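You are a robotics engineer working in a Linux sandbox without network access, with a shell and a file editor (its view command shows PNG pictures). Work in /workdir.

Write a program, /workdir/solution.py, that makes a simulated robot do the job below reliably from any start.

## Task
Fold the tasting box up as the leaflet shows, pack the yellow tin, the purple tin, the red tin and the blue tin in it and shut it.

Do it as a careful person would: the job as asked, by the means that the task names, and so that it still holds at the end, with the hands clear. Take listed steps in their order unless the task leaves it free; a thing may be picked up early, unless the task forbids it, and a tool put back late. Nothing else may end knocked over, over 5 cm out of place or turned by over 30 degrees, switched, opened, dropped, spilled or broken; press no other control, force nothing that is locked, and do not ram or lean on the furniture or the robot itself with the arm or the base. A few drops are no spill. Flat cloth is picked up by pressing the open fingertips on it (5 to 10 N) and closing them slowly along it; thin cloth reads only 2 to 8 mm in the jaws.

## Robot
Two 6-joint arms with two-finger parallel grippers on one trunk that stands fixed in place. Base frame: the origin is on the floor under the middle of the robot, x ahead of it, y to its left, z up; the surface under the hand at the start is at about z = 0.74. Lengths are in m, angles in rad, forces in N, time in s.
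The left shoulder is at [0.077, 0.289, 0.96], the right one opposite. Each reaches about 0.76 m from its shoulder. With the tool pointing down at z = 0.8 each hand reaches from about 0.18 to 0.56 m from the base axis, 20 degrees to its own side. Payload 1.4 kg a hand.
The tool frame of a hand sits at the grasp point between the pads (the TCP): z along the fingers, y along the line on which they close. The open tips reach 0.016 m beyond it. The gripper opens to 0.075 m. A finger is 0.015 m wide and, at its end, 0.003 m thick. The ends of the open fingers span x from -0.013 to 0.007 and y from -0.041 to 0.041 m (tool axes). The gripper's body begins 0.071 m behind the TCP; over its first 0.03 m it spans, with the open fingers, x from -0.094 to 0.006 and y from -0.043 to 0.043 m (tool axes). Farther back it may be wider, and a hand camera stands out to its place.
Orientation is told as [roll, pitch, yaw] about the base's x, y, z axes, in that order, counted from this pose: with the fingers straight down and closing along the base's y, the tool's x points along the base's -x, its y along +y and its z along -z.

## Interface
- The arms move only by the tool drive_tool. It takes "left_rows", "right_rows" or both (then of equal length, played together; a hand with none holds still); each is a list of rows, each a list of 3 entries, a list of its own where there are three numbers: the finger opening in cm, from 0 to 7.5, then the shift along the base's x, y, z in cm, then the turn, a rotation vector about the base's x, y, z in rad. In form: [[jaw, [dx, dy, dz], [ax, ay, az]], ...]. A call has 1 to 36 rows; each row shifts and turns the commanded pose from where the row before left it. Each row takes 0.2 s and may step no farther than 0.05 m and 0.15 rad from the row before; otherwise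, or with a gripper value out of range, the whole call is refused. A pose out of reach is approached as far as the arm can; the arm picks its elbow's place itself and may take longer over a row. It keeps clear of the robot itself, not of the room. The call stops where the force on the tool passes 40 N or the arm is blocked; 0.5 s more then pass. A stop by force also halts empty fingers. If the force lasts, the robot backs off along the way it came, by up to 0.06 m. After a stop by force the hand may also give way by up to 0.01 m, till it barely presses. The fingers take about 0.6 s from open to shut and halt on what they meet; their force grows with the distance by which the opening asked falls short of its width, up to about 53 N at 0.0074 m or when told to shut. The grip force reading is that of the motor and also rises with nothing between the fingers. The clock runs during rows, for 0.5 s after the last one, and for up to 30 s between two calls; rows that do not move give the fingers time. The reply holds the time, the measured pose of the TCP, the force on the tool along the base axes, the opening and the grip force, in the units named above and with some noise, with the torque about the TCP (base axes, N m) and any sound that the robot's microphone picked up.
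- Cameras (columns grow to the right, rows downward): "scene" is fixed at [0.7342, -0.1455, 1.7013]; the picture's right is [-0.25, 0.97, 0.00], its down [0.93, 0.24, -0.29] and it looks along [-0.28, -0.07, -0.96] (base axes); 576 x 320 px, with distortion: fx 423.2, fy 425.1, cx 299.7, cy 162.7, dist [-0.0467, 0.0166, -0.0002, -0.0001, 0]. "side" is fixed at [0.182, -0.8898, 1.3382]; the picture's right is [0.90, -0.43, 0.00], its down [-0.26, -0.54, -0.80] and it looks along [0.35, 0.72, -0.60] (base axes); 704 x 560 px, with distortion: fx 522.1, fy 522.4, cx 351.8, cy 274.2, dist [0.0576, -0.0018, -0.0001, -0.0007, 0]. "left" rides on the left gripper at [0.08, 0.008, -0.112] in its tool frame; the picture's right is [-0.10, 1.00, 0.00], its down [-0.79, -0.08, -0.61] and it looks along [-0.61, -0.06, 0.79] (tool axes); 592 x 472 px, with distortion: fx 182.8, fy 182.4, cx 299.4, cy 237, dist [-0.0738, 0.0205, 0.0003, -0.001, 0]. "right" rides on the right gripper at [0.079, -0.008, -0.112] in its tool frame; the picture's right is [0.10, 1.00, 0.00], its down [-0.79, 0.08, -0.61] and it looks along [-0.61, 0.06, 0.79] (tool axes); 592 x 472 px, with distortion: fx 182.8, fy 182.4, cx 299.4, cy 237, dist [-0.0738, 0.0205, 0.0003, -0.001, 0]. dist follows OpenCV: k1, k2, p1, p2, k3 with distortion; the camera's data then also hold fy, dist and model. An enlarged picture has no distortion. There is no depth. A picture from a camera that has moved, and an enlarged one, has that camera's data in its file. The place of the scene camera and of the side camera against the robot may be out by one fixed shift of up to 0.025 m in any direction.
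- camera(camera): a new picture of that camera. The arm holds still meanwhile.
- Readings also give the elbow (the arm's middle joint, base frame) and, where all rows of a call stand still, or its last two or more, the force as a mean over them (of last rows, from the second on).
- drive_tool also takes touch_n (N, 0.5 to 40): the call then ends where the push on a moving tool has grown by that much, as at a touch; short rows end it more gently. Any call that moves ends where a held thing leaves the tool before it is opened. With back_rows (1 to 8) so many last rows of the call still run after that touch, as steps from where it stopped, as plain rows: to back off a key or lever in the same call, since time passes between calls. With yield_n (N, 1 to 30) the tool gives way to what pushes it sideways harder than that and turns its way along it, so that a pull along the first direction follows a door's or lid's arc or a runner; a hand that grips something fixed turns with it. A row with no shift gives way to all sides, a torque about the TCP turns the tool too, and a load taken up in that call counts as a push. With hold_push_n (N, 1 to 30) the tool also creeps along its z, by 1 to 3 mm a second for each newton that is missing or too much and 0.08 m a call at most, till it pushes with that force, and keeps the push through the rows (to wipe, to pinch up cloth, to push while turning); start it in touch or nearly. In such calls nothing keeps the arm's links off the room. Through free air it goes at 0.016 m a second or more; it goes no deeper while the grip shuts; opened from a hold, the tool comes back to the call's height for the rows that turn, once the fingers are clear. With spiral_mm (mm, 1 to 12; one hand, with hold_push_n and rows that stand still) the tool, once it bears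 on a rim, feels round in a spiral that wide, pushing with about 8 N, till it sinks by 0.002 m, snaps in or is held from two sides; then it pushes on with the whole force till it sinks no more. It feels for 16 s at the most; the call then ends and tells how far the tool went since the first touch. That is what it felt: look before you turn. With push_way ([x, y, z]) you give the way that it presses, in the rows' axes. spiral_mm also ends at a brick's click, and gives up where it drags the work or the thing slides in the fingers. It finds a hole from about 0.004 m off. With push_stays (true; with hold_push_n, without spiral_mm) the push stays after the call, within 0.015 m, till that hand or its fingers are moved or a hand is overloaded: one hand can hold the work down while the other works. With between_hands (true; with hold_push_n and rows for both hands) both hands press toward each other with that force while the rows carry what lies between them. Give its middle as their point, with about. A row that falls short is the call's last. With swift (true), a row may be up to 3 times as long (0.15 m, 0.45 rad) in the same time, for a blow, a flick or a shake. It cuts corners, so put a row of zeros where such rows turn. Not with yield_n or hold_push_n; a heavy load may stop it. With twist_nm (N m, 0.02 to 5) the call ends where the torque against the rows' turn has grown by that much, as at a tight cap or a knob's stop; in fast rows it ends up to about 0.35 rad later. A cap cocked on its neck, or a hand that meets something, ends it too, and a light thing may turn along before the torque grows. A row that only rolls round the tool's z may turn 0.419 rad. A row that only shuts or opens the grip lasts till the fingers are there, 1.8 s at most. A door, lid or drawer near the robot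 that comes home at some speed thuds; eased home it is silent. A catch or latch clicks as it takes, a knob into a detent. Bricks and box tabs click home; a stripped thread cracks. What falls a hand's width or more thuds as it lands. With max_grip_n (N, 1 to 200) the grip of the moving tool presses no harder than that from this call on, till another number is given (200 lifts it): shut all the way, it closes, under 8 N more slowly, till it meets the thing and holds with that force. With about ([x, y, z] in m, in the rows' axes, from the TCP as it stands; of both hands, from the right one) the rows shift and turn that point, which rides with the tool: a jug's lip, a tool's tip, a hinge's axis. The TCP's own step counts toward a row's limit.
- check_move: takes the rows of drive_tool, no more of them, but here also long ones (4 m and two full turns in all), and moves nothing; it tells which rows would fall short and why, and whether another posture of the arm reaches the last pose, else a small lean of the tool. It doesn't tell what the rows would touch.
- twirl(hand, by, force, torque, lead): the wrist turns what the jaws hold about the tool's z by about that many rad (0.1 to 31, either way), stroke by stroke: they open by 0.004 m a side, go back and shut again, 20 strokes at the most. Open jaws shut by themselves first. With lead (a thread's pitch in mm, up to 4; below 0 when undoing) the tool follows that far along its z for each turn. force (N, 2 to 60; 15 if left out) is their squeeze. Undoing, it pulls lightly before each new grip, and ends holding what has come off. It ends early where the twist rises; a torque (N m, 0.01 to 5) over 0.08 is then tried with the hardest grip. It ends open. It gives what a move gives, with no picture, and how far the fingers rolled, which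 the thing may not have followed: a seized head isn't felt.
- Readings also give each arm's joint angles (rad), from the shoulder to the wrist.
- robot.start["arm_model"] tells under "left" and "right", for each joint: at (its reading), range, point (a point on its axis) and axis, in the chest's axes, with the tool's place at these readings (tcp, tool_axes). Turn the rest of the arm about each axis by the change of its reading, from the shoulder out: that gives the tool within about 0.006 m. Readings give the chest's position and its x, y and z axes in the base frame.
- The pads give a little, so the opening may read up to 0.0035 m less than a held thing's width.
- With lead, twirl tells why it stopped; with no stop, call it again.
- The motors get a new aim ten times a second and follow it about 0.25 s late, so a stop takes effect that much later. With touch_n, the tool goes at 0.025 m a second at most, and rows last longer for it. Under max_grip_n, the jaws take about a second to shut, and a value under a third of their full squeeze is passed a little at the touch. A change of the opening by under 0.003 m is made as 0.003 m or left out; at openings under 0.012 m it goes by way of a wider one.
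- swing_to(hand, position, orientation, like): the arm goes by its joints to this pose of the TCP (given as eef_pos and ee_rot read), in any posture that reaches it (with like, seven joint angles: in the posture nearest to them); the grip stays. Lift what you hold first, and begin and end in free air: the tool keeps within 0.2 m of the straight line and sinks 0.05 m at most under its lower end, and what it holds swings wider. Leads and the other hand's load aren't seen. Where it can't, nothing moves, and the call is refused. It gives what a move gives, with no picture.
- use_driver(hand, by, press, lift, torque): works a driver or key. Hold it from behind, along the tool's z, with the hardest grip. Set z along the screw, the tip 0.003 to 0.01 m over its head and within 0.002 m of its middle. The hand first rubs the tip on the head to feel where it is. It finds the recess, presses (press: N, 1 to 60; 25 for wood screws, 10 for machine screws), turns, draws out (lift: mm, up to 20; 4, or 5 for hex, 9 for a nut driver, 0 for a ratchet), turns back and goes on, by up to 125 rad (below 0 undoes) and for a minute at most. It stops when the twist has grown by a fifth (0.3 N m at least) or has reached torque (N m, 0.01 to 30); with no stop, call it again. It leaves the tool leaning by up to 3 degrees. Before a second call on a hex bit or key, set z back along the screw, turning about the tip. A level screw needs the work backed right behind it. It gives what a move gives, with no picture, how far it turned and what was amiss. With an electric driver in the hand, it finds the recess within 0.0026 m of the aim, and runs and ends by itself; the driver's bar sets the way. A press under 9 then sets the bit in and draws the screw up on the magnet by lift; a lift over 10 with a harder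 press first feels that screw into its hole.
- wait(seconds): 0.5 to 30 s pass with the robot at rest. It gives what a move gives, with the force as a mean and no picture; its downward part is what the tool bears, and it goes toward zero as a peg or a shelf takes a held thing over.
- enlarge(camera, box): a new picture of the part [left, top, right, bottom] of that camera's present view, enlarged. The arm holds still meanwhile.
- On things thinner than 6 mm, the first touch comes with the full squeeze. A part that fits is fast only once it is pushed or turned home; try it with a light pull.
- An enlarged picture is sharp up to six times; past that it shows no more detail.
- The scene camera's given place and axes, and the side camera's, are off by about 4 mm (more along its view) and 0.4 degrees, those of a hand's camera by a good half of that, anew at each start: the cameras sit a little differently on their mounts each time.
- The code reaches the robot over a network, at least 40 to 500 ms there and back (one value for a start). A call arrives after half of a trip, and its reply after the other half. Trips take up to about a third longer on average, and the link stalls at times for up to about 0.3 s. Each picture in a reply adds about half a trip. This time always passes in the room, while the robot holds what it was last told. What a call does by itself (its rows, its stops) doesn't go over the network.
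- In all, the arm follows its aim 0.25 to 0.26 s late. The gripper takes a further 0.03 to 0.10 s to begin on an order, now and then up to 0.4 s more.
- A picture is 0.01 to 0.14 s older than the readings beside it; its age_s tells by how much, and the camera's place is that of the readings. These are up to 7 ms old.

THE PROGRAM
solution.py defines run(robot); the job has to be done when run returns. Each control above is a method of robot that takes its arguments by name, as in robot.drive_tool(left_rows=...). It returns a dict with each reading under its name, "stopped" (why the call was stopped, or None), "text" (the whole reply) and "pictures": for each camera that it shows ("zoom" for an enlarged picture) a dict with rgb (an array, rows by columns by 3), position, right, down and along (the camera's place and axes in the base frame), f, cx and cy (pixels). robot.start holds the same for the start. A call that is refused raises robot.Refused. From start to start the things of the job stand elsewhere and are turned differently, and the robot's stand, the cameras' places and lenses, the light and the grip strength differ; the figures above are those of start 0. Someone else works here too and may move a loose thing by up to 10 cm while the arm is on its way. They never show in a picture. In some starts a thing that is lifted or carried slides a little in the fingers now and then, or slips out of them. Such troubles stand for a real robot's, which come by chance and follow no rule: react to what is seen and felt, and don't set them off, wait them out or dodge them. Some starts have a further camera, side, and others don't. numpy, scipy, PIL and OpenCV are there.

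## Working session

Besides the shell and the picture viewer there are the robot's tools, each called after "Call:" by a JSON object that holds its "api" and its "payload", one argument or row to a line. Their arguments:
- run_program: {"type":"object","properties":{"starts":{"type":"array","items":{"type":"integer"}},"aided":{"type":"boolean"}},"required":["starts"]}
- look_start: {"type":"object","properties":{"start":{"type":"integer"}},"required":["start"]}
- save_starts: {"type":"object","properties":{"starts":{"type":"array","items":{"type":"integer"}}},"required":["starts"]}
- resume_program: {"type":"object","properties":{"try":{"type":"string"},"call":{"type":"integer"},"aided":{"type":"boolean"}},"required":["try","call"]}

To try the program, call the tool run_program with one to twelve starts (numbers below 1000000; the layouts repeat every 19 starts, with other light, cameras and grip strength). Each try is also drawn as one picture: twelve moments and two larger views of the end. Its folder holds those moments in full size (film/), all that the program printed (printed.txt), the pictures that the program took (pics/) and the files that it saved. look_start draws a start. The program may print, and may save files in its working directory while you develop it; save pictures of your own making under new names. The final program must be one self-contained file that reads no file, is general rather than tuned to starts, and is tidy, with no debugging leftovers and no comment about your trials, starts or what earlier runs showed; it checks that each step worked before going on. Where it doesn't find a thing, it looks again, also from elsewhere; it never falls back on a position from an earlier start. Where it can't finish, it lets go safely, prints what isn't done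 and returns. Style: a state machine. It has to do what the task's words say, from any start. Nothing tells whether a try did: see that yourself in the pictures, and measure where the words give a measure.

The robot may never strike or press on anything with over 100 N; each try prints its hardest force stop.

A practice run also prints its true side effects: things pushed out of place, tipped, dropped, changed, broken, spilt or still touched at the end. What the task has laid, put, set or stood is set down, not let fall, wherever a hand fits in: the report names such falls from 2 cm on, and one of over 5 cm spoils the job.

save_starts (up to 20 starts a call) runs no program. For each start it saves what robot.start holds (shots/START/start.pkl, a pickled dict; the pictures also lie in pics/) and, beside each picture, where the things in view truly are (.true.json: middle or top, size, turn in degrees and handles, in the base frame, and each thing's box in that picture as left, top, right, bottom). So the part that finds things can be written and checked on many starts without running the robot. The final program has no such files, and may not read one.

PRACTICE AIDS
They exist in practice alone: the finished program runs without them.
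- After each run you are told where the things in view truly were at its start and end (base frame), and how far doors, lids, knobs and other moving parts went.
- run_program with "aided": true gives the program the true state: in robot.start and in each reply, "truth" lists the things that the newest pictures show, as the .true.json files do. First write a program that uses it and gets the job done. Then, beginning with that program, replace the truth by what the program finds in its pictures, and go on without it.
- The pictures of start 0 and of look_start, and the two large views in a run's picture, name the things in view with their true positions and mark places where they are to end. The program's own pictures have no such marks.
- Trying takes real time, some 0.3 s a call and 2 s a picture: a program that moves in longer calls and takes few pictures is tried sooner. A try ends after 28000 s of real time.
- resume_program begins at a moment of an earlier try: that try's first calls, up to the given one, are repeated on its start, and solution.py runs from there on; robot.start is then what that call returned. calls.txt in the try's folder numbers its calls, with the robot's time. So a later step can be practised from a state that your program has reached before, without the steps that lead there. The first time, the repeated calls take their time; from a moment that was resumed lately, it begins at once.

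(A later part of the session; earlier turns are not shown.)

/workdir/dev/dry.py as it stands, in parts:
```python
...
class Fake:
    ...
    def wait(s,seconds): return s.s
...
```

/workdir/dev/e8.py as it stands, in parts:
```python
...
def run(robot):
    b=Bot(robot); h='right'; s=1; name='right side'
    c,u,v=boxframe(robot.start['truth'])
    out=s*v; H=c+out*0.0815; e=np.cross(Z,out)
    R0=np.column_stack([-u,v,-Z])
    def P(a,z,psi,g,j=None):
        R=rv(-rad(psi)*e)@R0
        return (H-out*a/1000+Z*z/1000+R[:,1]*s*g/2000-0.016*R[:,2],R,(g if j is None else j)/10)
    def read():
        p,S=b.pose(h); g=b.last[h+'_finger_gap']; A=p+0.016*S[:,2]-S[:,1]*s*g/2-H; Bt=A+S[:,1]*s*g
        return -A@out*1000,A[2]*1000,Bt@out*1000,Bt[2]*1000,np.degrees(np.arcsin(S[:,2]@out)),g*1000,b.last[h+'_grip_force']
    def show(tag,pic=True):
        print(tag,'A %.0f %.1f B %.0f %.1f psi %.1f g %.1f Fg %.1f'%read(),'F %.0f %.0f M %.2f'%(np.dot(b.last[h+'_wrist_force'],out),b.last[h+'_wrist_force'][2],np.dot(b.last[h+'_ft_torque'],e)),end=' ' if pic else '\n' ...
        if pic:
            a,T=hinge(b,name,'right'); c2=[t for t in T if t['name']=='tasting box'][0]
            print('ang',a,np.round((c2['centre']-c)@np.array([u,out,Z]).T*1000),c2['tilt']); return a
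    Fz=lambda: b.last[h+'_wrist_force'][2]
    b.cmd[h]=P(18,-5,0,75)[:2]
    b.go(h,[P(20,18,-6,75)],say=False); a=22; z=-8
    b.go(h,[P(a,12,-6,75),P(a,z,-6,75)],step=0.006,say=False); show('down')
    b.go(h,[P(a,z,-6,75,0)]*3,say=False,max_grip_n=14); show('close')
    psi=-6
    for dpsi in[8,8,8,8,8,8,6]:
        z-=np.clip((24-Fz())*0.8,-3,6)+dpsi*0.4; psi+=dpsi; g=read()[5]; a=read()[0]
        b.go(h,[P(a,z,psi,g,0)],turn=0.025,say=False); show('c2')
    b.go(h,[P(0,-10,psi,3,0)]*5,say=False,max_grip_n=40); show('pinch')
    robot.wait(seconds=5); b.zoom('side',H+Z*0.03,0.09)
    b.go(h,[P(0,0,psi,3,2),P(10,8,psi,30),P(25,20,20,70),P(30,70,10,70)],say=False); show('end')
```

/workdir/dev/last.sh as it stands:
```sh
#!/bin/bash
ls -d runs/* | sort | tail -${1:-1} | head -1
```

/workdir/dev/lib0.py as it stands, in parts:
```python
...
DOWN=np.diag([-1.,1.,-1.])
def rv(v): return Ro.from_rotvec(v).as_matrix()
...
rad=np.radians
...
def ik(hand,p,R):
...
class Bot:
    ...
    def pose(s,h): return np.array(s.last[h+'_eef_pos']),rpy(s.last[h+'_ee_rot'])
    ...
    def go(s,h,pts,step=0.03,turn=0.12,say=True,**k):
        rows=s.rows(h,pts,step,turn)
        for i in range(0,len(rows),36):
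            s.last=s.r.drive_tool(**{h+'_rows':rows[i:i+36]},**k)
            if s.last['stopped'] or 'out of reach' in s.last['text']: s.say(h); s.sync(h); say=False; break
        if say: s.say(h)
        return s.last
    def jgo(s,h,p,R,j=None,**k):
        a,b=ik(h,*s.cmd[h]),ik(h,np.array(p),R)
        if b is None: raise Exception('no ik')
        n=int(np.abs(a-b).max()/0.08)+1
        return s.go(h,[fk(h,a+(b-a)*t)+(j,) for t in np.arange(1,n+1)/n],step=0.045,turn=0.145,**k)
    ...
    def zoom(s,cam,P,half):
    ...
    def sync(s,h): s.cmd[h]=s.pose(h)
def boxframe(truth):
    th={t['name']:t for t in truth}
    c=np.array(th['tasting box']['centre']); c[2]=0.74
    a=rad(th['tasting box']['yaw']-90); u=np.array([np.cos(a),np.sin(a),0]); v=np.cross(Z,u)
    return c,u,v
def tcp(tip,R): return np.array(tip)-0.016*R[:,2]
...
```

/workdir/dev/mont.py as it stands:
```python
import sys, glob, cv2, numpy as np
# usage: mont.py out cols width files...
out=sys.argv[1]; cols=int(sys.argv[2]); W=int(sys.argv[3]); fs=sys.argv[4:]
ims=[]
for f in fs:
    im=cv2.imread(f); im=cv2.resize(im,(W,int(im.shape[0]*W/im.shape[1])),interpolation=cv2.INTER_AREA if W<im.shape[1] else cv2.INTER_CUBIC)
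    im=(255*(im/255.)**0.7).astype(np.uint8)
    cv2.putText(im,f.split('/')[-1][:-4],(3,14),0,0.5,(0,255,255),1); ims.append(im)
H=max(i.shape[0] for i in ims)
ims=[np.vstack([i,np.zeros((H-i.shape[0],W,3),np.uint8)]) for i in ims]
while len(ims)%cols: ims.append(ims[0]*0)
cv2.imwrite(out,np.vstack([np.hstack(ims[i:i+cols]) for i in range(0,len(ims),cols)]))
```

Call:
{"api": "resume_program", "payload": {
  "try": "019_start9",
  "call": 19,
  "aided": true
}}

```text
start 9: the program ran to its end; ended at 74 s after 26 calls; force stops 2, the hardest at 56 N; side effects: tasting box is still touched; picture: runs/022_start9/film.png
truly, at the start (base frame, m): tasting box middle [0.397, -0.226, 0.741], turned -172.0 degrees; tin middle [0.258, 0.032, 0.756], turned -129.0 degrees; tasting box inside top [0.397, -0.228, 0.743], turned -172.0 degrees; tin middle [0.343, 0.039, 0.756], turned 63.0 degrees; tin middle [0.519, 0.003, 0.756], turned -89.0 degrees; tin middle [0.436, 0.039, 0.756], turned -77.0 degrees; tasting box right side middle [0.291, -0.241, 0.741], turned to -0.0 degrees (shut 90.0, open 0.0); tasting box inner wall middle [0.374, -0.065, 0.741], turned to 0.0 degrees (shut 90.0, open 0.0); tasting box right front ear middle [0.277, -0.135, 0.741], turned to -0.0 degrees (shut 90.0, open 0.0); tasting box right back ear middle [0.306, -0.346, 0.741], turned to 0.0 degrees (shut 90.0, open 0.0); tasting box front wall middle [0.382, -0.121, 0.741], turned to -0.0 degrees (shut 90.0, open 0.0); tasting box back wall middle [0.412, -0.332, 0.741], turned to -0.0 degrees (shut 90.0, open 0.0); tasting box wall top middle [0.378, -0.093, 0.741], turned to -0.0 degrees (shut 90.0, open 0.0); tasting box left side middle [0.503, -0.212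, 0.741], turned to -0.0 degrees (shut 90.0, open 0.0); tasting box left front ear middle [0.488, -0.105, 0.741], turned to -0.0 degrees (shut 90.0, open 0.0); tasting box left back ear middle [0.517, -0.317, 0.741], turned to 0.0 degrees (shut 90.0, open 0.0)
truly, at the end (base frame, m): tasting box middle [0.383, -0.237, 0.741], turned -176.0 degrees; tin middle [0.258, 0.032, 0.756], turned -129.0 degrees; tasting box inside top [0.383, -0.239, 0.743], turned -176.0 degrees; tin middle [0.343, 0.039, 0.756], turned 63.0 degrees; tin middle [0.519, 0.003, 0.756], turned -89.0 degrees; tin middle [0.436, 0.039, 0.756], turned -77.0 degrees; tasting box right side middle [0.281, -0.244, 0.756], turned to 34.5 degrees (shut 90.0, open 0.0); tasting box right back ear middle [0.288, -0.35, 0.756], turned to 0.0 degrees (shut 90.0, open 0.0); tasting box right front ear middle [0.274, -0.137, 0.756], turned to 0.0 degrees (shut 90.0, open 0.0); tasting box back wall middle [0.39, -0.344, 0.742], turned to 0.0 degrees (shut 90.0, open 0.0); tasting box front wall middle [0.376, -0.131, 0.742], turned to 0.1 degrees (shut 90.0, open 0.0); tasting box wall top middle [0.374, -0.102, 0.742], turned to -0.0 degrees (shut 90.0, open 0.0); tasting box left side middle [0.489, -0.23, 0.742], turned to 0.1 degrees (shut 90.0, open 0.0); tasting box inner wall middle [0.372, -0.074, 0.742], turned to -0.0 degrees (shut 90.0, open 0.0); tasting box left back ear middle [0.497, -0.336, 0.742], turned to 0.1 degrees (shut 90.0, open 0.0); tasting box left front ear middle [0.482, -0.123, 0.742], turned to 0.1 degrees (shut 90.0, open 0.0)
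truly, parts that move: tasting box right side turns from 90 (shut) to 0 (open) degrees: -0 at the start, -0 to 66.9 on the way, 34.5 at the end; tasting box inner wall turns from 90 (shut) to 0 (open) degrees: 0 at the start, 0 to 0 on the way, -0 at the end; tasting box right front ear turns from 90 (shut) to 0 (open) degrees: -0 at the start, -0 to -0 on the way, 0 at the end; tasting box right back ear turns from 90 (shut) to 0 (open) degrees: 0 at the start, 0 to 0 on the way, 0 at the end; tasting box front wall turns from 90 (shut) to 0 (open) degrees: -0 at the start, -0 to 0.1 on the way, 0.1 at the end; tasting box back wall turns from 90 (shut) to 0 (open) degrees: -0 at the start, -0 to -0 on the way, 0 at the end; tasting box wall top turns from 90 (shut) to 0 (open) degrees: -0 at the start, -0 to -0 on the way, -0 at the end; tasting box left side turns from 90 (shut) to 0 (open) degrees: -0 at the start, -0 to 0.1 on the way, 0.1 at the end
down A 19 6.9 B 55 -0.7 psi -5.8 g 74.8 Fg 0.5 F 3 24 M -1.03 ang 9.7 [0. 0. 2.] 0
close A 13 6.3 B 49 -0.1 psi -5.9 g 62.4 Fg 11.3 F 5 22 M 0.05 ang 9.7 [1. 4. 1.] 0
c2 A 13 4.5 B 48 5.7 psi 1.1 g 61.8 Fg 8.7 F 4 17 M 0.47 ang 18.6 [0. 3. 1.] 0
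c2 A 9 1.8 B 47 11.5 psi 10.0 g 56.2 Fg 7.6 F 3 19 M 0.55 ang 29.2 [0. 3. 1.] 0
c2 A -1 -1.3 B 46 14.0 psi 19.0 g 47.0 Fg 13.2 F 1 20 M 0.45 ang 34.4 [0. 3. 1.] 0
c2 A -2 -3.5 B 44 17.3 psi 26.5 g 46.7 Fg 11.7 F -2 19 M 0.47 ang 42.0 [0. 3. 1.] 0
c2 A -4 -5.2 B 42 21.4 psi 35.1 g 46.2 Fg 10.2 F -4 18 M 0.44 ang 50.5 [0. 3. 1.] 0
c2 A -6 -6.8 B 39 24.9 psi 43.7 g 45.9 Fg 8.6 F -5 18 M 0.36 ang 59.0 [-0.  4.  1.] 0
c2 A -24 -6.2 B 51 29.3 psi 52.7 g 44.8 Fg 17.4 F 10 32 M 1.49 ang 66.9 [-9. 18.  1.] 0
r t63 [ 0.2936 -0.2482  0.7699] err [-32.5 -11.4  28.1] F [-2.4, -0.6, 1.0] gap 0.0262 ['stops so far: 1, the hardest at 56 N', 'stopped in row 1 (right hand): the force on the tool passed its limit at 56 N (the readings are from after the stop); the commanded pose is now the me']
pinch A -27 9.9 B 44 30.3 psi 51.9 g 26.2 Fg 0.1 F 2 1 M 0.03 ang 34.5 [-8. 15.  1.] 0
   TRUE [[0.382, -0.237, 0.741], -176.0, 0] {'rs': 34.5}
r t73 [ 0.3185 -0.2374  0.7581] err [  4.9   1.2 -73.7] F [-3.7, -0.2, 3.0] gap 0.0267 ['stops so far: 2, the hardest at 56 N', 'stopped in row 3 (right hand): the force on the tool passed its limit at 53 N (the readings are from after the stop); the commanded pose is now the me']
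end A 0 -2.5 B 18 17.4 psi 48.3 g 26.7 Fg 0.1 F 4 3 M 0.20 ang 34.5 [-8. 14.  1.] 0
```

```bash
cd /workdir; cat runs/022_start9/calls.txt | tr '\n' ';' | cut -c1-1200; python3 - <<'E'
s=open('dev/e8.py').read()
i=s.index("    b.cmd[h]=P(18,-5,0,75)[:2]")
s=s[:i]+'''    r=read(); b.cmd[h]=P(r[0]+3,-40,42,46)[:2]
    b.go(h,[P(4,-30,40,46,75)]*2+[P(6,-12,20,75),P(6,5,0,75)],step=0.01,turn=0.08,say=False,max_grip_n=200); show('open')
    b.sync(h); z=-6
    b.go(h,[P(6,z,0,75)],step=0.005,say=False)
    for g in(50,42,34,26,18,10):
        b.go(h,[P(2,z,0,g)],step=0.005,say=False); show('c3')
    b.go(h,[P(0,z,0,3,0)]*4,say=False,max_grip_n=30); show('pinch')
    for psi in(15,30,38):
        b.go(h,[P(0,z,psi,3,0)],turn=0.05,say=False); show('tilt')
    robot.wait(seconds=5); b.zoom('side',H+Z*0.03,0.09)
    b.go(h,[P(0,0,30,3,0),P(0,3,0,3,0),P(0,8,0,3,2),P(10,15,0,60),P(30,70,10,70)],step=0.015,say=False); show('end')
'''
open('dev/e8.py','w').write(s)
E
cat dev/lib0.py dev/e8.py > solution.py
```

```text
1 2.4 s drive_tool;2 7.1 s drive_tool;3 9.4 s drive_tool;4 11.3 s drive_tool;5 11.8 s camera;6 13.5 s drive_tool;7 15.1 s drive_tool;8 16.9 s drive_tool;9 17.3 s camera;10 19.3 s drive_tool;11 19.7 s camera;12 22.2 s drive_tool;13 22.6 s camera;14 25.2 s drive_tool;15 25.6 s camera;16 28.1 s drive_tool;17 28.6 s camera;18 30.7 s drive_tool;19 31.2 s camera;20 32.6 s drive_tool;21 34.7 s drive_tool;22 35.1 s camera;23 41.7 s drive_tool;24 42.1 s camera;25 44.5 s drive_tool;26 44.9 s camera;27 47.4 s drive_tool;28 47.9 s camera;29 50.3 s drive_tool;30 50.7 s camera;31 53.1 s drive_tool;32 53.5 s camera;33 55.9 s drive_tool;34 56.4 s camera;35 58.7 s drive_tool;36 59.1 s camera;37 61.4 s drive_tool;38 61.8 s camera;39 63.2 s drive_tool;40 63.6 s camera;41 69.7 s wait;42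 70.2 s camera;43 71.0 s enlarge;44 72.7 s drive_tool;45 73.1 s camera;
```

Call:
{"api": "resume_program", "payload": {
  "try": "022_start9",
  "call": 36,
  "aided": true
}}

```text
start 9: the program ran to its end; ended at 101 s after 28 calls; force stops 0; side effects: none; picture: runs/023_start9/film.png
truly, at the start (base frame, m): tasting box middle [0.397, -0.226, 0.741], turned -172.0 degrees; tin middle [0.258, 0.032, 0.756], turned -129.0 degrees; tasting box inside top [0.397, -0.228, 0.743], turned -172.0 degrees; tin middle [0.343, 0.039, 0.756], turned 63.0 degrees; tin middle [0.519, 0.003, 0.756], turned -89.0 degrees; tin middle [0.436, 0.039, 0.756], turned -77.0 degrees; tasting box right side middle [0.291, -0.241, 0.741], turned to -0.0 degrees (shut 90.0, open 0.0); tasting box inner wall middle [0.374, -0.065, 0.741], turned to 0.0 degrees (shut 90.0, open 0.0); tasting box right front ear middle [0.277, -0.135, 0.741], turned to -0.0 degrees (shut 90.0, open 0.0); tasting box right back ear middle [0.306, -0.346, 0.741], turned to 0.0 degrees (shut 90.0, open 0.0); tasting box front wall middle [0.382, -0.121, 0.741], turned to -0.0 degrees (shut 90.0, open 0.0); tasting box back wall middle [0.412, -0.332, 0.741], turned to -0.0 degrees (shut 90.0, open 0.0); tasting box wall top middle [0.378, -0.093, 0.741], turned to -0.0 degrees (shut 90.0, open 0.0); tasting box left side middle [0.503, -0.212, 0.741], turned to -0.0 degrees (shut 90.0, open 0.0); tasting box left front ear middle [0.488, -0.105, 0.741], turned to -0.0 degrees (shut 90.0, open 0.0); tasting box left back ear middle [0.517, -0.317, 0.741], turned to 0.0 degrees (shut 90.0, open 0.0)
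truly, at the end (base frame, m): tasting box middle [0.368, -0.226, 0.742], turned -176.0 degrees; tin middle [0.258, 0.032, 0.756], turned -129.0 degrees; tasting box inside top [0.368, -0.228, 0.743], turned -176.0 degrees; tin middle [0.343, 0.039, 0.756], turned 63.0 degrees; tin middle [0.519, 0.003, 0.756], turned -89.0 degrees; tin middle [0.436, 0.039, 0.756], turned -77.0 degrees; tasting box right side middle [0.282, -0.232, 0.766], turned to 79.4 degrees (shut 90.0, open 0.0); tasting box right back ear middle [0.289, -0.338, 0.766], turned to -1.1 degrees (shut 90.0, open 0.0); tasting box right front ear middle [0.275, -0.125, 0.766], turned to -1.0 degrees (shut 90.0, open 0.0); tasting box back wall middle [0.375, -0.333, 0.741], turned to -0.0 degrees (shut 90.0, open 0.0); tasting box front wall middle [0.361, -0.12, 0.742], turned to 0.1 degrees (shut 90.0, open 0.0); tasting box wall top middle [0.36, -0.092, 0.742], turned to -0.0 degrees (shut 90.0, open 0.0); tasting box left side middle [0.475, -0.22, 0.742], turned to 0.0 degrees (shut 90.0, open 0.0); tasting box inner wall middle [0.358, -0.064, 0.742], turned to -0.0 degrees (shut 90.0, open 0.0); tasting box left back ear middle [0.481, -0.326, 0.742], turned to 0.0 degrees (shut 90.0, open 0.0); tasting box left front ear middle [0.468, -0.112, 0.742], turned to 0.0 degrees (shut 90.0, open 0.0)
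truly, parts that move: tasting box right side turns from 90 (shut) to 0 (open) degrees: -0 at the start, -0 to 135.2 on the way, 79.4 at the end; tasting box inner wall turns from 90 (shut) to 0 (open) degrees: 0 at the start, 0 to 0 on the way, -0 at the end; tasting box right front ear turns from 90 (shut) to 0 (open) degrees: -0 at the start, -1 to -0 on the way, -1 at the end; tasting box right back ear turns from 90 (shut) to 0 (open) degrees: 0 at the start, -1.1 to 0 on the way, -1.1 at the end; tasting box front wall turns from 90 (shut) to 0 (open) degrees: -0 at the start, -0 to 0.2 on the way, 0.1 at the end; tasting box back wall turns from 90 (shut) to 0 (open) degrees: -0 at the start, -0 to 0.1 on the way, -0 at the end; tasting box wall top turns from 90 (shut) to 0 (open) degrees: -0 at the start, -0 to -0 on the way, -0 at the end; tasting box left side turns from 90 (shut) to 0 (open) degrees: -0 at the start, -0 to -0 on the way, 0 at the end
open A 2 6.3 B 73 6.5 psi 0.2 g 74.8 Fg 0.1 F 1 11 M 0.32 ang 20.2 [0. 0. 1.] 0
c3 A 2 4.2 B 48 3.4 psi -0.9 g 49.7 Fg 0.1 F 5 25 M 0.47 ang 20.2 [0. 0. 2.] 0
c3 A 2 3.8 B 44 3.8 psi 0.0 g 45.9 Fg 21.5 F 5 26 M 0.46 ang 21.2 [0. 0. 1.] 0
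c3 A -2 6.2 B 41 6.6 psi 0.6 g 39.2 Fg 29.3 F 7 28 M 0.56 ang 24.6 [-0. -2.  2.] 0
c3 A -7 8.3 B 39 9.4 psi 2.0 g 32.7 Fg 35.6 F 7 30 M 0.57 ang 29.4 [-0. -2.  2.] 0
c3 A -10 11.1 B 37 12.6 psi 3.3 g 27.0 Fg 47.8 F 6 33 M 0.64 ang 34.8 [-0. -2.  1.] 0
c3 A -11 10.2 B 38 12.0 psi 3.9 g 27.0 Fg 48.3 F 8 32 M 0.66 ang 35.1 [-0. -2.  1.] 0
pinch A -11 10.1 B 37 12.0 psi 4.0 g 27.0 Fg 31.8 F 8 33 M 0.73 ang 35.4 [-0. -3.  1.] 0
tilt A -6 12.2 B 32 20.8 psi 18.9 g 26.7 Fg 30.9 F 2 21 M 0.46 ang 51.4 [-0. -3.  1.] 0
tilt A -3 18.4 B 19 28.8 psi 33.6 g 18.9 Fg 27.0 F -2 18 M 0.35 ang 75.9 [-1. -2.  1.] 0
tilt A -9 21.8 B 15 27.2 psi 42.5 g 8.1 Fg 10.5 F -1 11 M -0.03 ang 135.1 [ 4. 31.  1.] 0
   TRUE [[0.361, -0.228, 0.741], -178.0, 0] {'rs': 135.2, 'rbe': -1.1, 'rfe': -1.0}
end A 29 57.6 B 40 69.1 psi 9.4 g 70.2 Fg 0.0 F 2 -1 M 0.06 ang 79.4 [ 5. 23.  2.] 0
```

```bash
cd /workdir; cat > dev/e9.py <<'E'
def run(robot):
    b=Bot(robot); log=[]
    c,u,v=boxframe(robot.start['truth'])
    for h,other in(('right',[0.3,0.25,0.92]),('left',[0.3,-0.3,0.92])):
        b.jgo('left' if h=='right' else 'right',other,DOWN,say=False)
        for yaw,t1,t2 in((80,20,0),(0,-15,20)):
            sg=1 if h=='right' else -1
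            R=rv(rad(t1)*Y*-1)@rv(rad(t2)*X*sg)@rv(rad(yaw)*Z*sg)@DOWN
            P=lambda d,r=(0,0,0):(tcp(c+np.array(d)/1000,R),rv(np.array(r,float))@R,0)
            b.jgo(h,*P([0,0,50]),say=False)
            for d,r in[([0,0,15],(0,0,0)),([0,0,-15],(0,0,0)),([10,0,-20],(0,0,0.1)),([-10,5,-20],(0.06,0,-0.1)),([0,-10,-15],(-0.06,0.05,0)),([0,8,-10],(0,-0.06,0)),([0,0,50],(0,0,0))]:
                b.go(h,[P(d,r)]*4,step=0.008,say=False); L=b.last
                log.append((h,ik(h,*b.cmd[h]),ik(h,*b.pose(h)),L[h+'_joint angles'],L[h+'_wrist_force'],L[h+'_ft_torque']))
    pickle.dump(log,open('klog.pkl','wb'))
E
cat dev/lib0.py dev/e9.py > solution.py; python3 dev/dry.py 14
```

```text
dry: calls 34 pics 0 t 70
```

Call:
{"api": "run_program", "payload": {
  "starts": [14],
  "aided": true
}}

```text
start 14: the program ran to its end; ended at 79 s after 34 calls; force stops 0; side effects: none; picture: runs/024_start14/film.png
truly, at the start (base frame, m): tasting box middle [0.311, -0.061, 0.741], turned 169.0 degrees; tin middle [0.237, 0.182, 0.756], turned 109.0 degrees; tasting box inside top [0.311, -0.063, 0.743], turned 169.0 degrees; tin middle [0.337, 0.193, 0.756], turned 121.0 degrees; tin middle [0.447, 0.299, 0.756], turned 118.0 degrees; tin middle [0.488, 0.197, 0.756], turned 111.0 degrees; tasting box right side middle [0.207, -0.04, 0.741], turned to -0.0 degrees (shut 90.0, open 0.0); tasting box back wall middle [0.29, -0.166, 0.741], turned to -0.0 degrees (shut 90.0, open 0.0); tasting box right back ear middle [0.186, -0.144, 0.741], turned to 0.0 degrees (shut 90.0, open 0.0); tasting box front wall middle [0.332, 0.044, 0.741], turned to -0.0 degrees (shut 90.0, open 0.0); tasting box right front ear middle [0.228, 0.065,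 0.741], turned to -0.0 degrees (shut 90.0, open 0.0); tasting box wall top middle [0.338, 0.071, 0.741], turned to -0.0 degrees (shut 90.0, open 0.0); tasting box left side middle [0.416, -0.082, 0.741], turned to -0.0 degrees (shut 90.0, open 0.0); tasting box inner wall middle [0.343, 0.099, 0.741], turned to 0.0 degrees (shut 90.0, open 0.0); tasting box left back ear middle [0.395, -0.186, 0.741], turned to 0.0 degrees (shut 90.0, open 0.0); tasting box left front ear middle [0.437, 0.023, 0.741], turned to -0.0 degrees (shut 90.0, open 0.0)
truly, at the end (base frame, m): tasting box middle [0.314, -0.054, 0.742], turned 169.0 degrees; tin middle [0.237, 0.182, 0.756], turned 109.0 degrees; tasting box inside top [0.313, -0.056, 0.743], turned 169.0 degrees; tin middle [0.337, 0.193, 0.756], turned 121.0 degrees; tin middle [0.447, 0.299, 0.756], turned 118.0 degrees; tin middle [0.488, 0.197, 0.756], turned 111.0 degrees; tasting box front wall middle [0.335, 0.05, 0.742], turned to 0.0 degrees (shut 90.0, open 0.0); tasting box right side middle [0.209, -0.034, 0.742], turned to 0.0 degrees (shut 90.0, open 0.0); tasting box left side middle [0.418, -0.075, 0.742], turned to 0.0 degrees (shut 90.0, open 0.0); tasting box back wall middle [0.293, -0.159, 0.742], turned to 0.0 degrees (shut 90.0, open 0.0); tasting box wall top middle [0.34, 0.078, 0.742], turned to -0.0 degrees (shut 90.0, open 0.0); tasting box right front ear middle [0.23, 0.072, 0.742], turned to 0.0 degrees (shut 90.0, open 0.0); tasting box left front ear middle [0.439, 0.03, 0.742], turned to 0.0 degrees (shut 90.0, open 0.0); tasting box right back ear middle [0.189, -0.138, 0.742], turned to 0.0 degrees (shut 90.0, open 0.0); tasting box left back ear middle [0.398, -0.179, 0.742], turned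 to 0.0 degrees (shut 90.0, open 0.0); tasting box inner wall middle [0.346, 0.106, 0.742], turned to -0.0 degrees (shut 90.0, open 0.0)
truly, parts that move: tasting box right side turns from 90 (shut) to 0 (open) degrees: -0 at the start, -0 to -0 on the way, 0 at the end; tasting box back wall turns from 90 (shut) to 0 (open) degrees: -0 at the start, -0 to -0 on the way, 0 at the end; tasting box right back ear turns from 90 (shut) to 0 (open) degrees: 0 at the start, 0 to 0 on the way, 0 at the end; tasting box front wall turns from 90 (shut) to 0 (open) degrees: -0 at the start, -0 to -0 on the way, 0 at the end; tasting box right front ear turns from 90 (shut) to 0 (open) degrees: -0 at the start, -0 to -0 on the way, 0 at the end; tasting box wall top turns from 90 (shut) to 0 (open) degrees: -0 at the start, -0 to -0 on the way, -0 at the end; tasting box left side turns from 90 (shut) to 0 (open) degrees: -0 at the start, -0 to -0 on the way, 0 at the end; tasting box inner wall turns from 90 (shut) to 0 (open) degrees: 0 at the start, 0 to 0 on the way, -0 at the end
```

```bash
cd /workdir; ls; ls dev; cat dev/lib0.py
```

```text
dev
klog.pkl
pics
runs
shots
solution.py
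start0
dry.py
e1.py
e2.py
e3.py
e4.py
e5.py
e6.py
e7.py
e8.py
e9.py
feas1.py
fitcol.py
geo.py
kin0.py
last.sh
lib0.py
m.png
mont.py
ov.py
ov1.png
ov2.png
ov2.py
ov3.png
rect.png
rect.py
rect_raw.png
show.sh
top.py
import numpy as np, cv2, pickle
from scipy.spatial.transform import Rotation as Ro
np.set_printoptions(precision=4,suppress=True,linewidth=170)
DOWN=np.diag([-1.,1.,-1.])
def rv(v): return Ro.from_rotvec(v).as_matrix()
def rpy(e): return Ro.from_euler('xyz',e).as_matrix()@DOWN
def logR(R): return Ro.from_matrix(R).as_rotvec()
X,Y,Z=np.eye(3)
rad=np.radians
QLO=np.array([-2.58,-1.53,0.035,-1.535,-1.535,-2.059]);QHI=np.array([2.58,2.05,3.054,1.535,1.535,2.059])
def ik(hand,p,R):
    s=1 if hand=='left' else -1
    W=p-0.1663*R[:,2]-0.044*R[:,0]-np.array([0.06,0.3*s,0.96])
    q1=np.arctan2(W[1],W[0]); Q=rv(-q1*Z)@R; z=Q[:,2]
    a=np.arcsin(np.clip(z[1],-1,1)); pit=np.arctan2(-z[2],z[0])
    if pit<-np.pi/2: pit+=2*np.pi
    x=(rv(pit*Y)@rv(a*Z)).T@Q[:,0]
    q6=np.arctan2(x[1],-x[2])
    r=np.hypot(W[0],W[1])-0.02-0.074*np.cos(pit); h=W[2]+0.074*np.sin(pit)
    L1,L2=0.264,np.hypot(0.245,0.06); d=np.hypot(r,h)
    c=(L1*L1+d*d-L2*L2)/(2*L1*d); e=(L1*L1+L2*L2-d*d)/(2*L1*L2)
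    if abs(c)>1 or abs(e)>1: return None
    q2=np.arctan2(r,h)-np.arccos(c); q3=np.arccos(-e)+np.arctan2(0.06,0.245)
    q4=pit-q2-(q3-np.pi/2)
    return np.array([q1,q2,q3,q4,a,q6])
def fk(hand,q):
    s=1 if hand=='left' else -1
    A=rv(q[0]*Z); p=np.array([0.06,0.3*s,0.96])+A@[0.02,0,0]
    A=A@rv(q[1]*Y); p=p+A@[0,0,0.264]
    A=A@rv((q[2]-np.pi/2)*Y); p=p+A@[0.245,0,0.06]
    A=A@rv(q[3]*Y); p=p+A@[0.074,0,0]
    R=A@rv(q[4]*Z)@rv(q[5]*X)@np.array([[0,0,1],[0,1,0],[-1,0,0.]])
    return p+0.1663*R[:,2]+0.044*R[:,0],R
def margin(hand,p,R):
    q=ik(hand,np.array(p),R)
    return -9 if q is None else min((q-QLO).min(),(QHI-q).min(),q[2]-0.45)
class Bot:
    def __init__(s,robot):
        s.r=robot; s.last=robot.start; s.cmd={}; s.jaw={}; s.cams=dict(robot.start.get('pictures',{}))
        for h in('left','right'):
            s.cmd[h]=s.pose(h); s.jaw[h]=min(7.5,s.last[h+'_finger_gap']*100)
    def pose(s,h): return np.array(s.last[h+'_eef_pos']),rpy(s.last[h+'_ee_rot'])
    def rows(s,h,pts,step=0.03,turn=0.12):
        p,R=s.cmd[h]; out=[]
        for w in pts:
            q,S=w[0],w[1]; j=w[2] if len(w)>2 and w[2] is not None else s.jaw[h]
            if margin(h,q,S)<0: print('!! unreachable',h,np.array(q),ik(h,np.array(q),S))
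            o='left' if h=='right' else 'right'; A=balls(h,np.array(q),S,max(j,s.jaw[h])); g=(beam_gap(*A),arm_gap(A,balls(o,*s.cmd[o],s.jaw[o])))
            if g[0]<0.025 or g[1]<0.01: print('!! gap',h,np.array(q),np.array(g))
            d=np.array(q)-p; a=logR(S@R.T); n=max(1,int(np.ceil(max(np.linalg.norm(d)/step,np.linalg.norm(a)/turn))))
            out+=[[float(j),(d*100/n).tolist(),(a/n).tolist()]]*n
            p,R=np.array(q),S; s.jaw[h]=j
        s.cmd[h]=(p,R); return out
    def go(s,h,pts,step=0.03,turn=0.12,say=True,**k):
        rows=s.rows(h,pts,step,turn)
        for i in range(0,len(rows),36):
            s.last=s.r.drive_tool(**{h+'_rows':rows[i:i+36]},**k)
            if s.last['stopped'] or 'out of reach' in s.last['text']: s.say(h); s.sync(h); say=False; break
        if say: s.say(h)
        return s.last
    def jgo(s,h,p,R,j=None,**k):
        a,b=ik(h,*s.cmd[h]),ik(h,np.array(p),R)
        if b is None: raise Exception('no ik')
        n=int(np.abs(a-b).max()/0.08)+1
        return s.go(h,[fk(h,a+(b-a)*t)+(j,) for t in np.arange(1,n+1)/n],step=0.045,turn=0.145,**k)
    def say(s,h):
        p,R=s.pose(h); L=s.last
        extra=[l[:150] for l in L['text'].split('\n') if not l.startswith(('left_','right_','t:','chest','left joints','right joints'))]
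        print(h[0],'t%.0f'%L['t'],p,'err',np.round((p-s.cmd[h][0])*1000,1),'F',L[h+'_wrist_force'],'gap',L[h+'_finger_gap'],extra or '')
    def zoom(s,cam,P,half):
        p=s.cams[cam] if cam in('scene','side') and cam in s.cams else s.r.camera(camera=cam)['pictures'][cam]
        s.cams[cam]=p
        q=np.array(P)-p['position']; z=q@p['along']; H,W=p['rgb'].shape[:2]
        x,y=p['cx']+p['f']*(q@p['right'])/z,p['cy']+p['f']*(q@p['down'])/z; w=p['f']*half/z
        r=s.r.enlarge(camera=cam,box=[int(max(0,x-w*W/H)),int(max(0,y-w)),int(min(W,x+w*W/H)),int(min(H,y+w))])
        s.last=r
        if 'truth' in r: s.tell(r['truth'])
        return r['pictures']['zoom']
    def tell(s,T):
        th={t['name'].replace('tasting box ',''):t for t in T}
        print('   TRUE',[th['tasting box'][k] for k in('centre','yaw','tilt')] if 'tasting box' in th else None,{''.join(w[0] for w in k.split()):t['now'] for k,t in th.items() if 'now' in t and abs(t['now'])>0.5})
        return th
    def truth(s,cam='scene'):
        return s.tell(s.r.camera(camera=cam)['truth'])
    def sync(s,h): s.cmd[h]=s.pose(h)
def boxframe(truth):
    th={t['name']:t for t in truth}
    c=np.array(th['tasting box']['centre']); c[2]=0.74
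    a=rad(th['tasting box']['yaw']-90); u=np.array([np.cos(a),np.sin(a),0]); v=np.cross(Z,u)
    return c,u,v
def tcp(tip,R): return np.array(tip)-0.016*R[:,2]
def hand_balls(h,jaw):
    g=jaw*5; S=[]
    for s in(-1,1):
        for x,z,y,r in[(4,13,1.3,3),(-3,13,1.3,3),(3,3,2.5,4),(-13,3,2.5,4),(-5,3,2.5,4),(2,-10,4,5),(-24,-10,4,5),(-11,-10,4,5),(0,-25,7,7),(-18,-25,7,7),(-36,-25,7,7),(-3,-42,11,10),(-27,-42,11,10),(-50,-42,10,9),(-6,-62,14,13),(-32,-62,14,13),(-58,-62,14,13),(-85,-66,13,11)]:
            S.append((x,s*(g+y),z,r))
    for x in(-82,-57,-31,-6):
        for y in(-34,0,34): S.append((x,y,-81,13))
    S+=[(-44,0,z,30) for z in(-110,-135,-160,-175)]+[(-82,0,-100,16)]
    cy=8 if h=='left' else -8
    S+=[(x,cy,-125,8) for x in(0,20,40,60)]+[(88,cy,-121,17)]
    return np.array(S)/1000
def balls(h,p,R,jaw):
    S=hand_balls(h,jaw); P=p+S[:,:3]@R.T; r=S[:,3]
    q=ik(h,p,R)
    if q is None: return P,r
    s=1 if h=='left' else -1
    A=rv(q[0]*Z); sh=np.array([0.06,0.3*s,0.96])+A@[0.02,0,0]
    A=A@rv(q[1]*Y); el=sh+A@[0,0,0.264]
    A=A@rv((q[2]-np.pi/2)*Y); w4=el+A@[0.245,0,0.06]; e2=el+A@[0.03,0,0.06]
    A=A@rv(q[3]*Y); w5=w4+A@[0.074,0,0]
    E=[w5+A@[0,0,0.06],w5+A@[0,0,0.03],w4+A@[0.035,0,0.04],w4+A@[0,0.015,0],w4-A@[0,0.015,0]]+[w4+(e2-w4)*t for t in np.linspace(0.15,1,6)]+[el]
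    return np.vstack([P,E]),np.r_[r,[0.036]*len(E)]
def beam_gap(P,r):
    d=np.maximum(np.maximum(P-[0.14,0.42,0.84],[-0.1,-0.42,0.78]-P),0)
    return (np.linalg.norm(d,axis=1)-r).min()
def arm_gap(A,B): return (np.linalg.norm(A[0][:,None]-B[0][None],axis=2)-A[1][:,None]-B[1][None]).min()
```

```bash
cd /workdir; cat dev/e9.py; echo ------; cat dev/e6.py; echo -----; cat dev/dry.py; cat dev/show.sh
```

```text
def run(robot):
    b=Bot(robot); log=[]
    c,u,v=boxframe(robot.start['truth'])
    for h,other in(('right',[0.3,0.25,0.92]),('left',[0.3,-0.3,0.92])):
        b.jgo('left' if h=='right' else 'right',other,DOWN,say=False)
        for yaw,t1,t2 in((80,20,0),(0,-15,20)):
            sg=1 if h=='right' else -1
            R=rv(rad(t1)*Y*-1)@rv(rad(t2)*X*sg)@rv(rad(yaw)*Z*sg)@DOWN
            P=lambda d,r=(0,0,0):(tcp(c+np.array(d)/1000,R),rv(np.array(r,float))@R,0)
            b.jgo(h,*P([0,0,50]),say=False)
            for d,r in[([0,0,15],(0,0,0)),([0,0,-15],(0,0,0)),([10,0,-20],(0,0,0.1)),([-10,5,-20],(0.06,0,-0.1)),([0,-10,-15],(-0.06,0.05,0)),([0,8,-10],(0,-0.06,0)),([0,0,50],(0,0,0))]:
                b.go(h,[P(d,r)]*4,step=0.008,say=False); L=b.last
                log.append((h,ik(h,*b.cmd[h]),ik(h,*b.pose(h)),L[h+'_joint angles'],L[h+'_wrist_force'],L[h+'_ft_torque']))
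    pickle.dump(log,open('klog.pkl','wb'))
------
def hinge(b,name,cam='scene'):
    T=b.r.camera(camera=cam)['truth']
    a=[t['now'] for t in T if t['name']=='tasting box '+name]
    return (a[0] if a else None),T
def run(robot):
    b=Bot(robot); h='right'
    c,u,v=boxframe(robot.start['truth'])
    b.jgo('left',[0.3,0.25,0.92],DOWN,say=False)
    for s,name in((1,'right side'),):
        out=s*v; H=c+out*0.0815; e=np.cross(Z,out)
        R0=np.column_stack([-u,v,-Z])
        def P(a,z,psi,g):
            R=rv(-rad(psi)*e)@R0
            return (H-out*a/1000+Z*z/1000+R[:,1]*s*g/2000-0.016*R[:,2],R,g/10)
        def read():
            p,S=b.pose(h); g=b.last[h+'_finger_gap']; A=p+0.016*S[:,2]-S[:,1]*s*g/2-H; Bt=A+S[:,1]*s*g
            return -A@out*1000,A[2]*1000,Bt@out*1000,Bt[2]*1000,np.degrees(np.arcsin(S[:,2]@out)),g*1000,b.last[h+'_grip_force']
        def show(tag,pic=True):
            print(tag,'A %.1f %.1f B %.1f %.1f psi %.1f g %.1f Fg %.1f'%read(),'F %.0f %.0f'%(np.dot(b.last[h+'_wrist_force'],out),b.last[h+'_wrist_force'][2]),end=' ' if pic else '\n')
            if pic:
                a,T=hinge(b,name,'right'); c2=[t for t in T if t['name']=='tasting box'][0]
                print('ang',a,np.round((c2['centre']-c)@np.array([u,out,Z]).T*1000),c2['tilt']); return a
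        g=75; a=19; psi=-6.5; z=-8
        b.jgo(h,*P(a,60,psi,g),say=False)
        b.go(h,[P(a,20,psi,g)],step=0.008,say=False); a2=a+(a-read()[0])
        b.go(h,[P(a2,20,psi,g),P(a2,2,psi,g)],step=0.006,say=False); show('down'); a=read()[0]
        b.go(h,[P(a,z,psi,g)],step=0.004,say=False); show('press',False)
        Fz=lambda: b.last[h+'_wrist_force'][2]
        for k in range(6):
            b.go(h,[P(a,z,psi,56)]*3,say=False,max_grip_n=14); show('close',False)
            if read()[-1]>5: break
            psi+=1.5; z-=1
            b.go(h,[P(a,z,psi,75)]*2,say=False); show('reopen',False)
        for dpsi in[4,4,4,4,4,5,6,6]:
            z-=np.clip((25-Fz())*0.8,-3,6)+dpsi*0.4
            psi+=dpsi; b.go(h,[P(a,z,psi,0)],turn=0.018,say=False); ang=show('c1')
            if read()[-1]<3: break
        a=read()[0]
        b.go(h,[P(a,z,psi,75),P(a,z,psi,75),P(a,-5,0,75)],say=False); ang=show('open')
        if ang>5:
            a=read()[0]
            for k,(psi,g) in enumerate([(0,3),(8,3),(20,3),(30,3),(35,3),(38,3)]):
                b.go(h,[P(a*(1-k/5),-10-psi*0.4,psi,g)],step=0.005,turn=0.05,say=False); show('c2')
            b.zoom('side',H+Z*0.03,0.09)
            b.go(h,[P(0,0,38,40),P(0,10,20,60),P(20,80,10,60)],say=False); show('end')
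-----
import sys, pickle, json, glob, numpy as np, runpy, io, contextlib
from scipy.spatial.transform import Rotation as Ro
class Fake:
    class Refused(Exception): pass
    def __init__(s,n):
        s.start=pickle.load(open(f'shots/{n}/start.pkl','rb'))
        th={}
        for f in glob.glob(f'shots/{n}/pics/*.true.json'):
            for t in json.load(open(f))['things']: th[t['name'],str(t.get('centre'))]=t
        s.start['truth']=list(th.values()); s.s=dict(s.start); s.n=0; s.p=0
    def drive_tool(s,left_rows=None,right_rows=None,**k):
        s.s=dict(s.s); s.n+=1
        for h,rows in(('left',left_rows),('right',right_rows)):
            if not rows: continue
            assert len(rows)<=36
            p=np.array(s.s[h+'_eef_pos']); R=Ro.from_euler('xyz',s.s[h+'_ee_rot'])
            for j,d,a in rows:
                assert 0<=j<=7.5 and np.linalg.norm(d)<=5 and np.linalg.norm(a)<=0.15,(j,d,a)
                p=p+np.array(d)/100; R=Ro.from_rotvec(a)*R
            s.s[h+'_eef_pos']=p.tolist(); s.s[h+'_ee_rot']=R.as_euler('xyz').tolist(); s.s[h+'_finger_gap']=j/100; n=len(rows)
        s.s['t']+=0.2*n+0.5; s.s['text']=''
        return s.s
    def camera(s,camera): s.p+=1; return s.s
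    def wait(s,seconds): return s.s
    def enlarge(s,camera,box): s.p+=1; r=dict(s.s); r['pictures']={'zoom':s.start['pictures'][camera]}; return r
f=Fake(int(sys.argv[1])); o=io.StringIO()
try:
    with contextlib.redirect_stdout(o): runpy.run_path('solution.py')['run'](f)
finally:
    L=[l for l in o.getvalue().split('\n') if l.startswith('!!')]; print('\n'.join(L[:12])); print('dry: calls',f.n,'pics',f.p,'t',round(f.s['t']))
#!/bin/bash
# montage of the last run's pictures: show.sh cols width [pattern]
R=$(dev/last.sh); python3 dev/mont.py dev/m.png $1 $2 $(ls $R/pics/*${3:-}.png | grep -v 000_)
```

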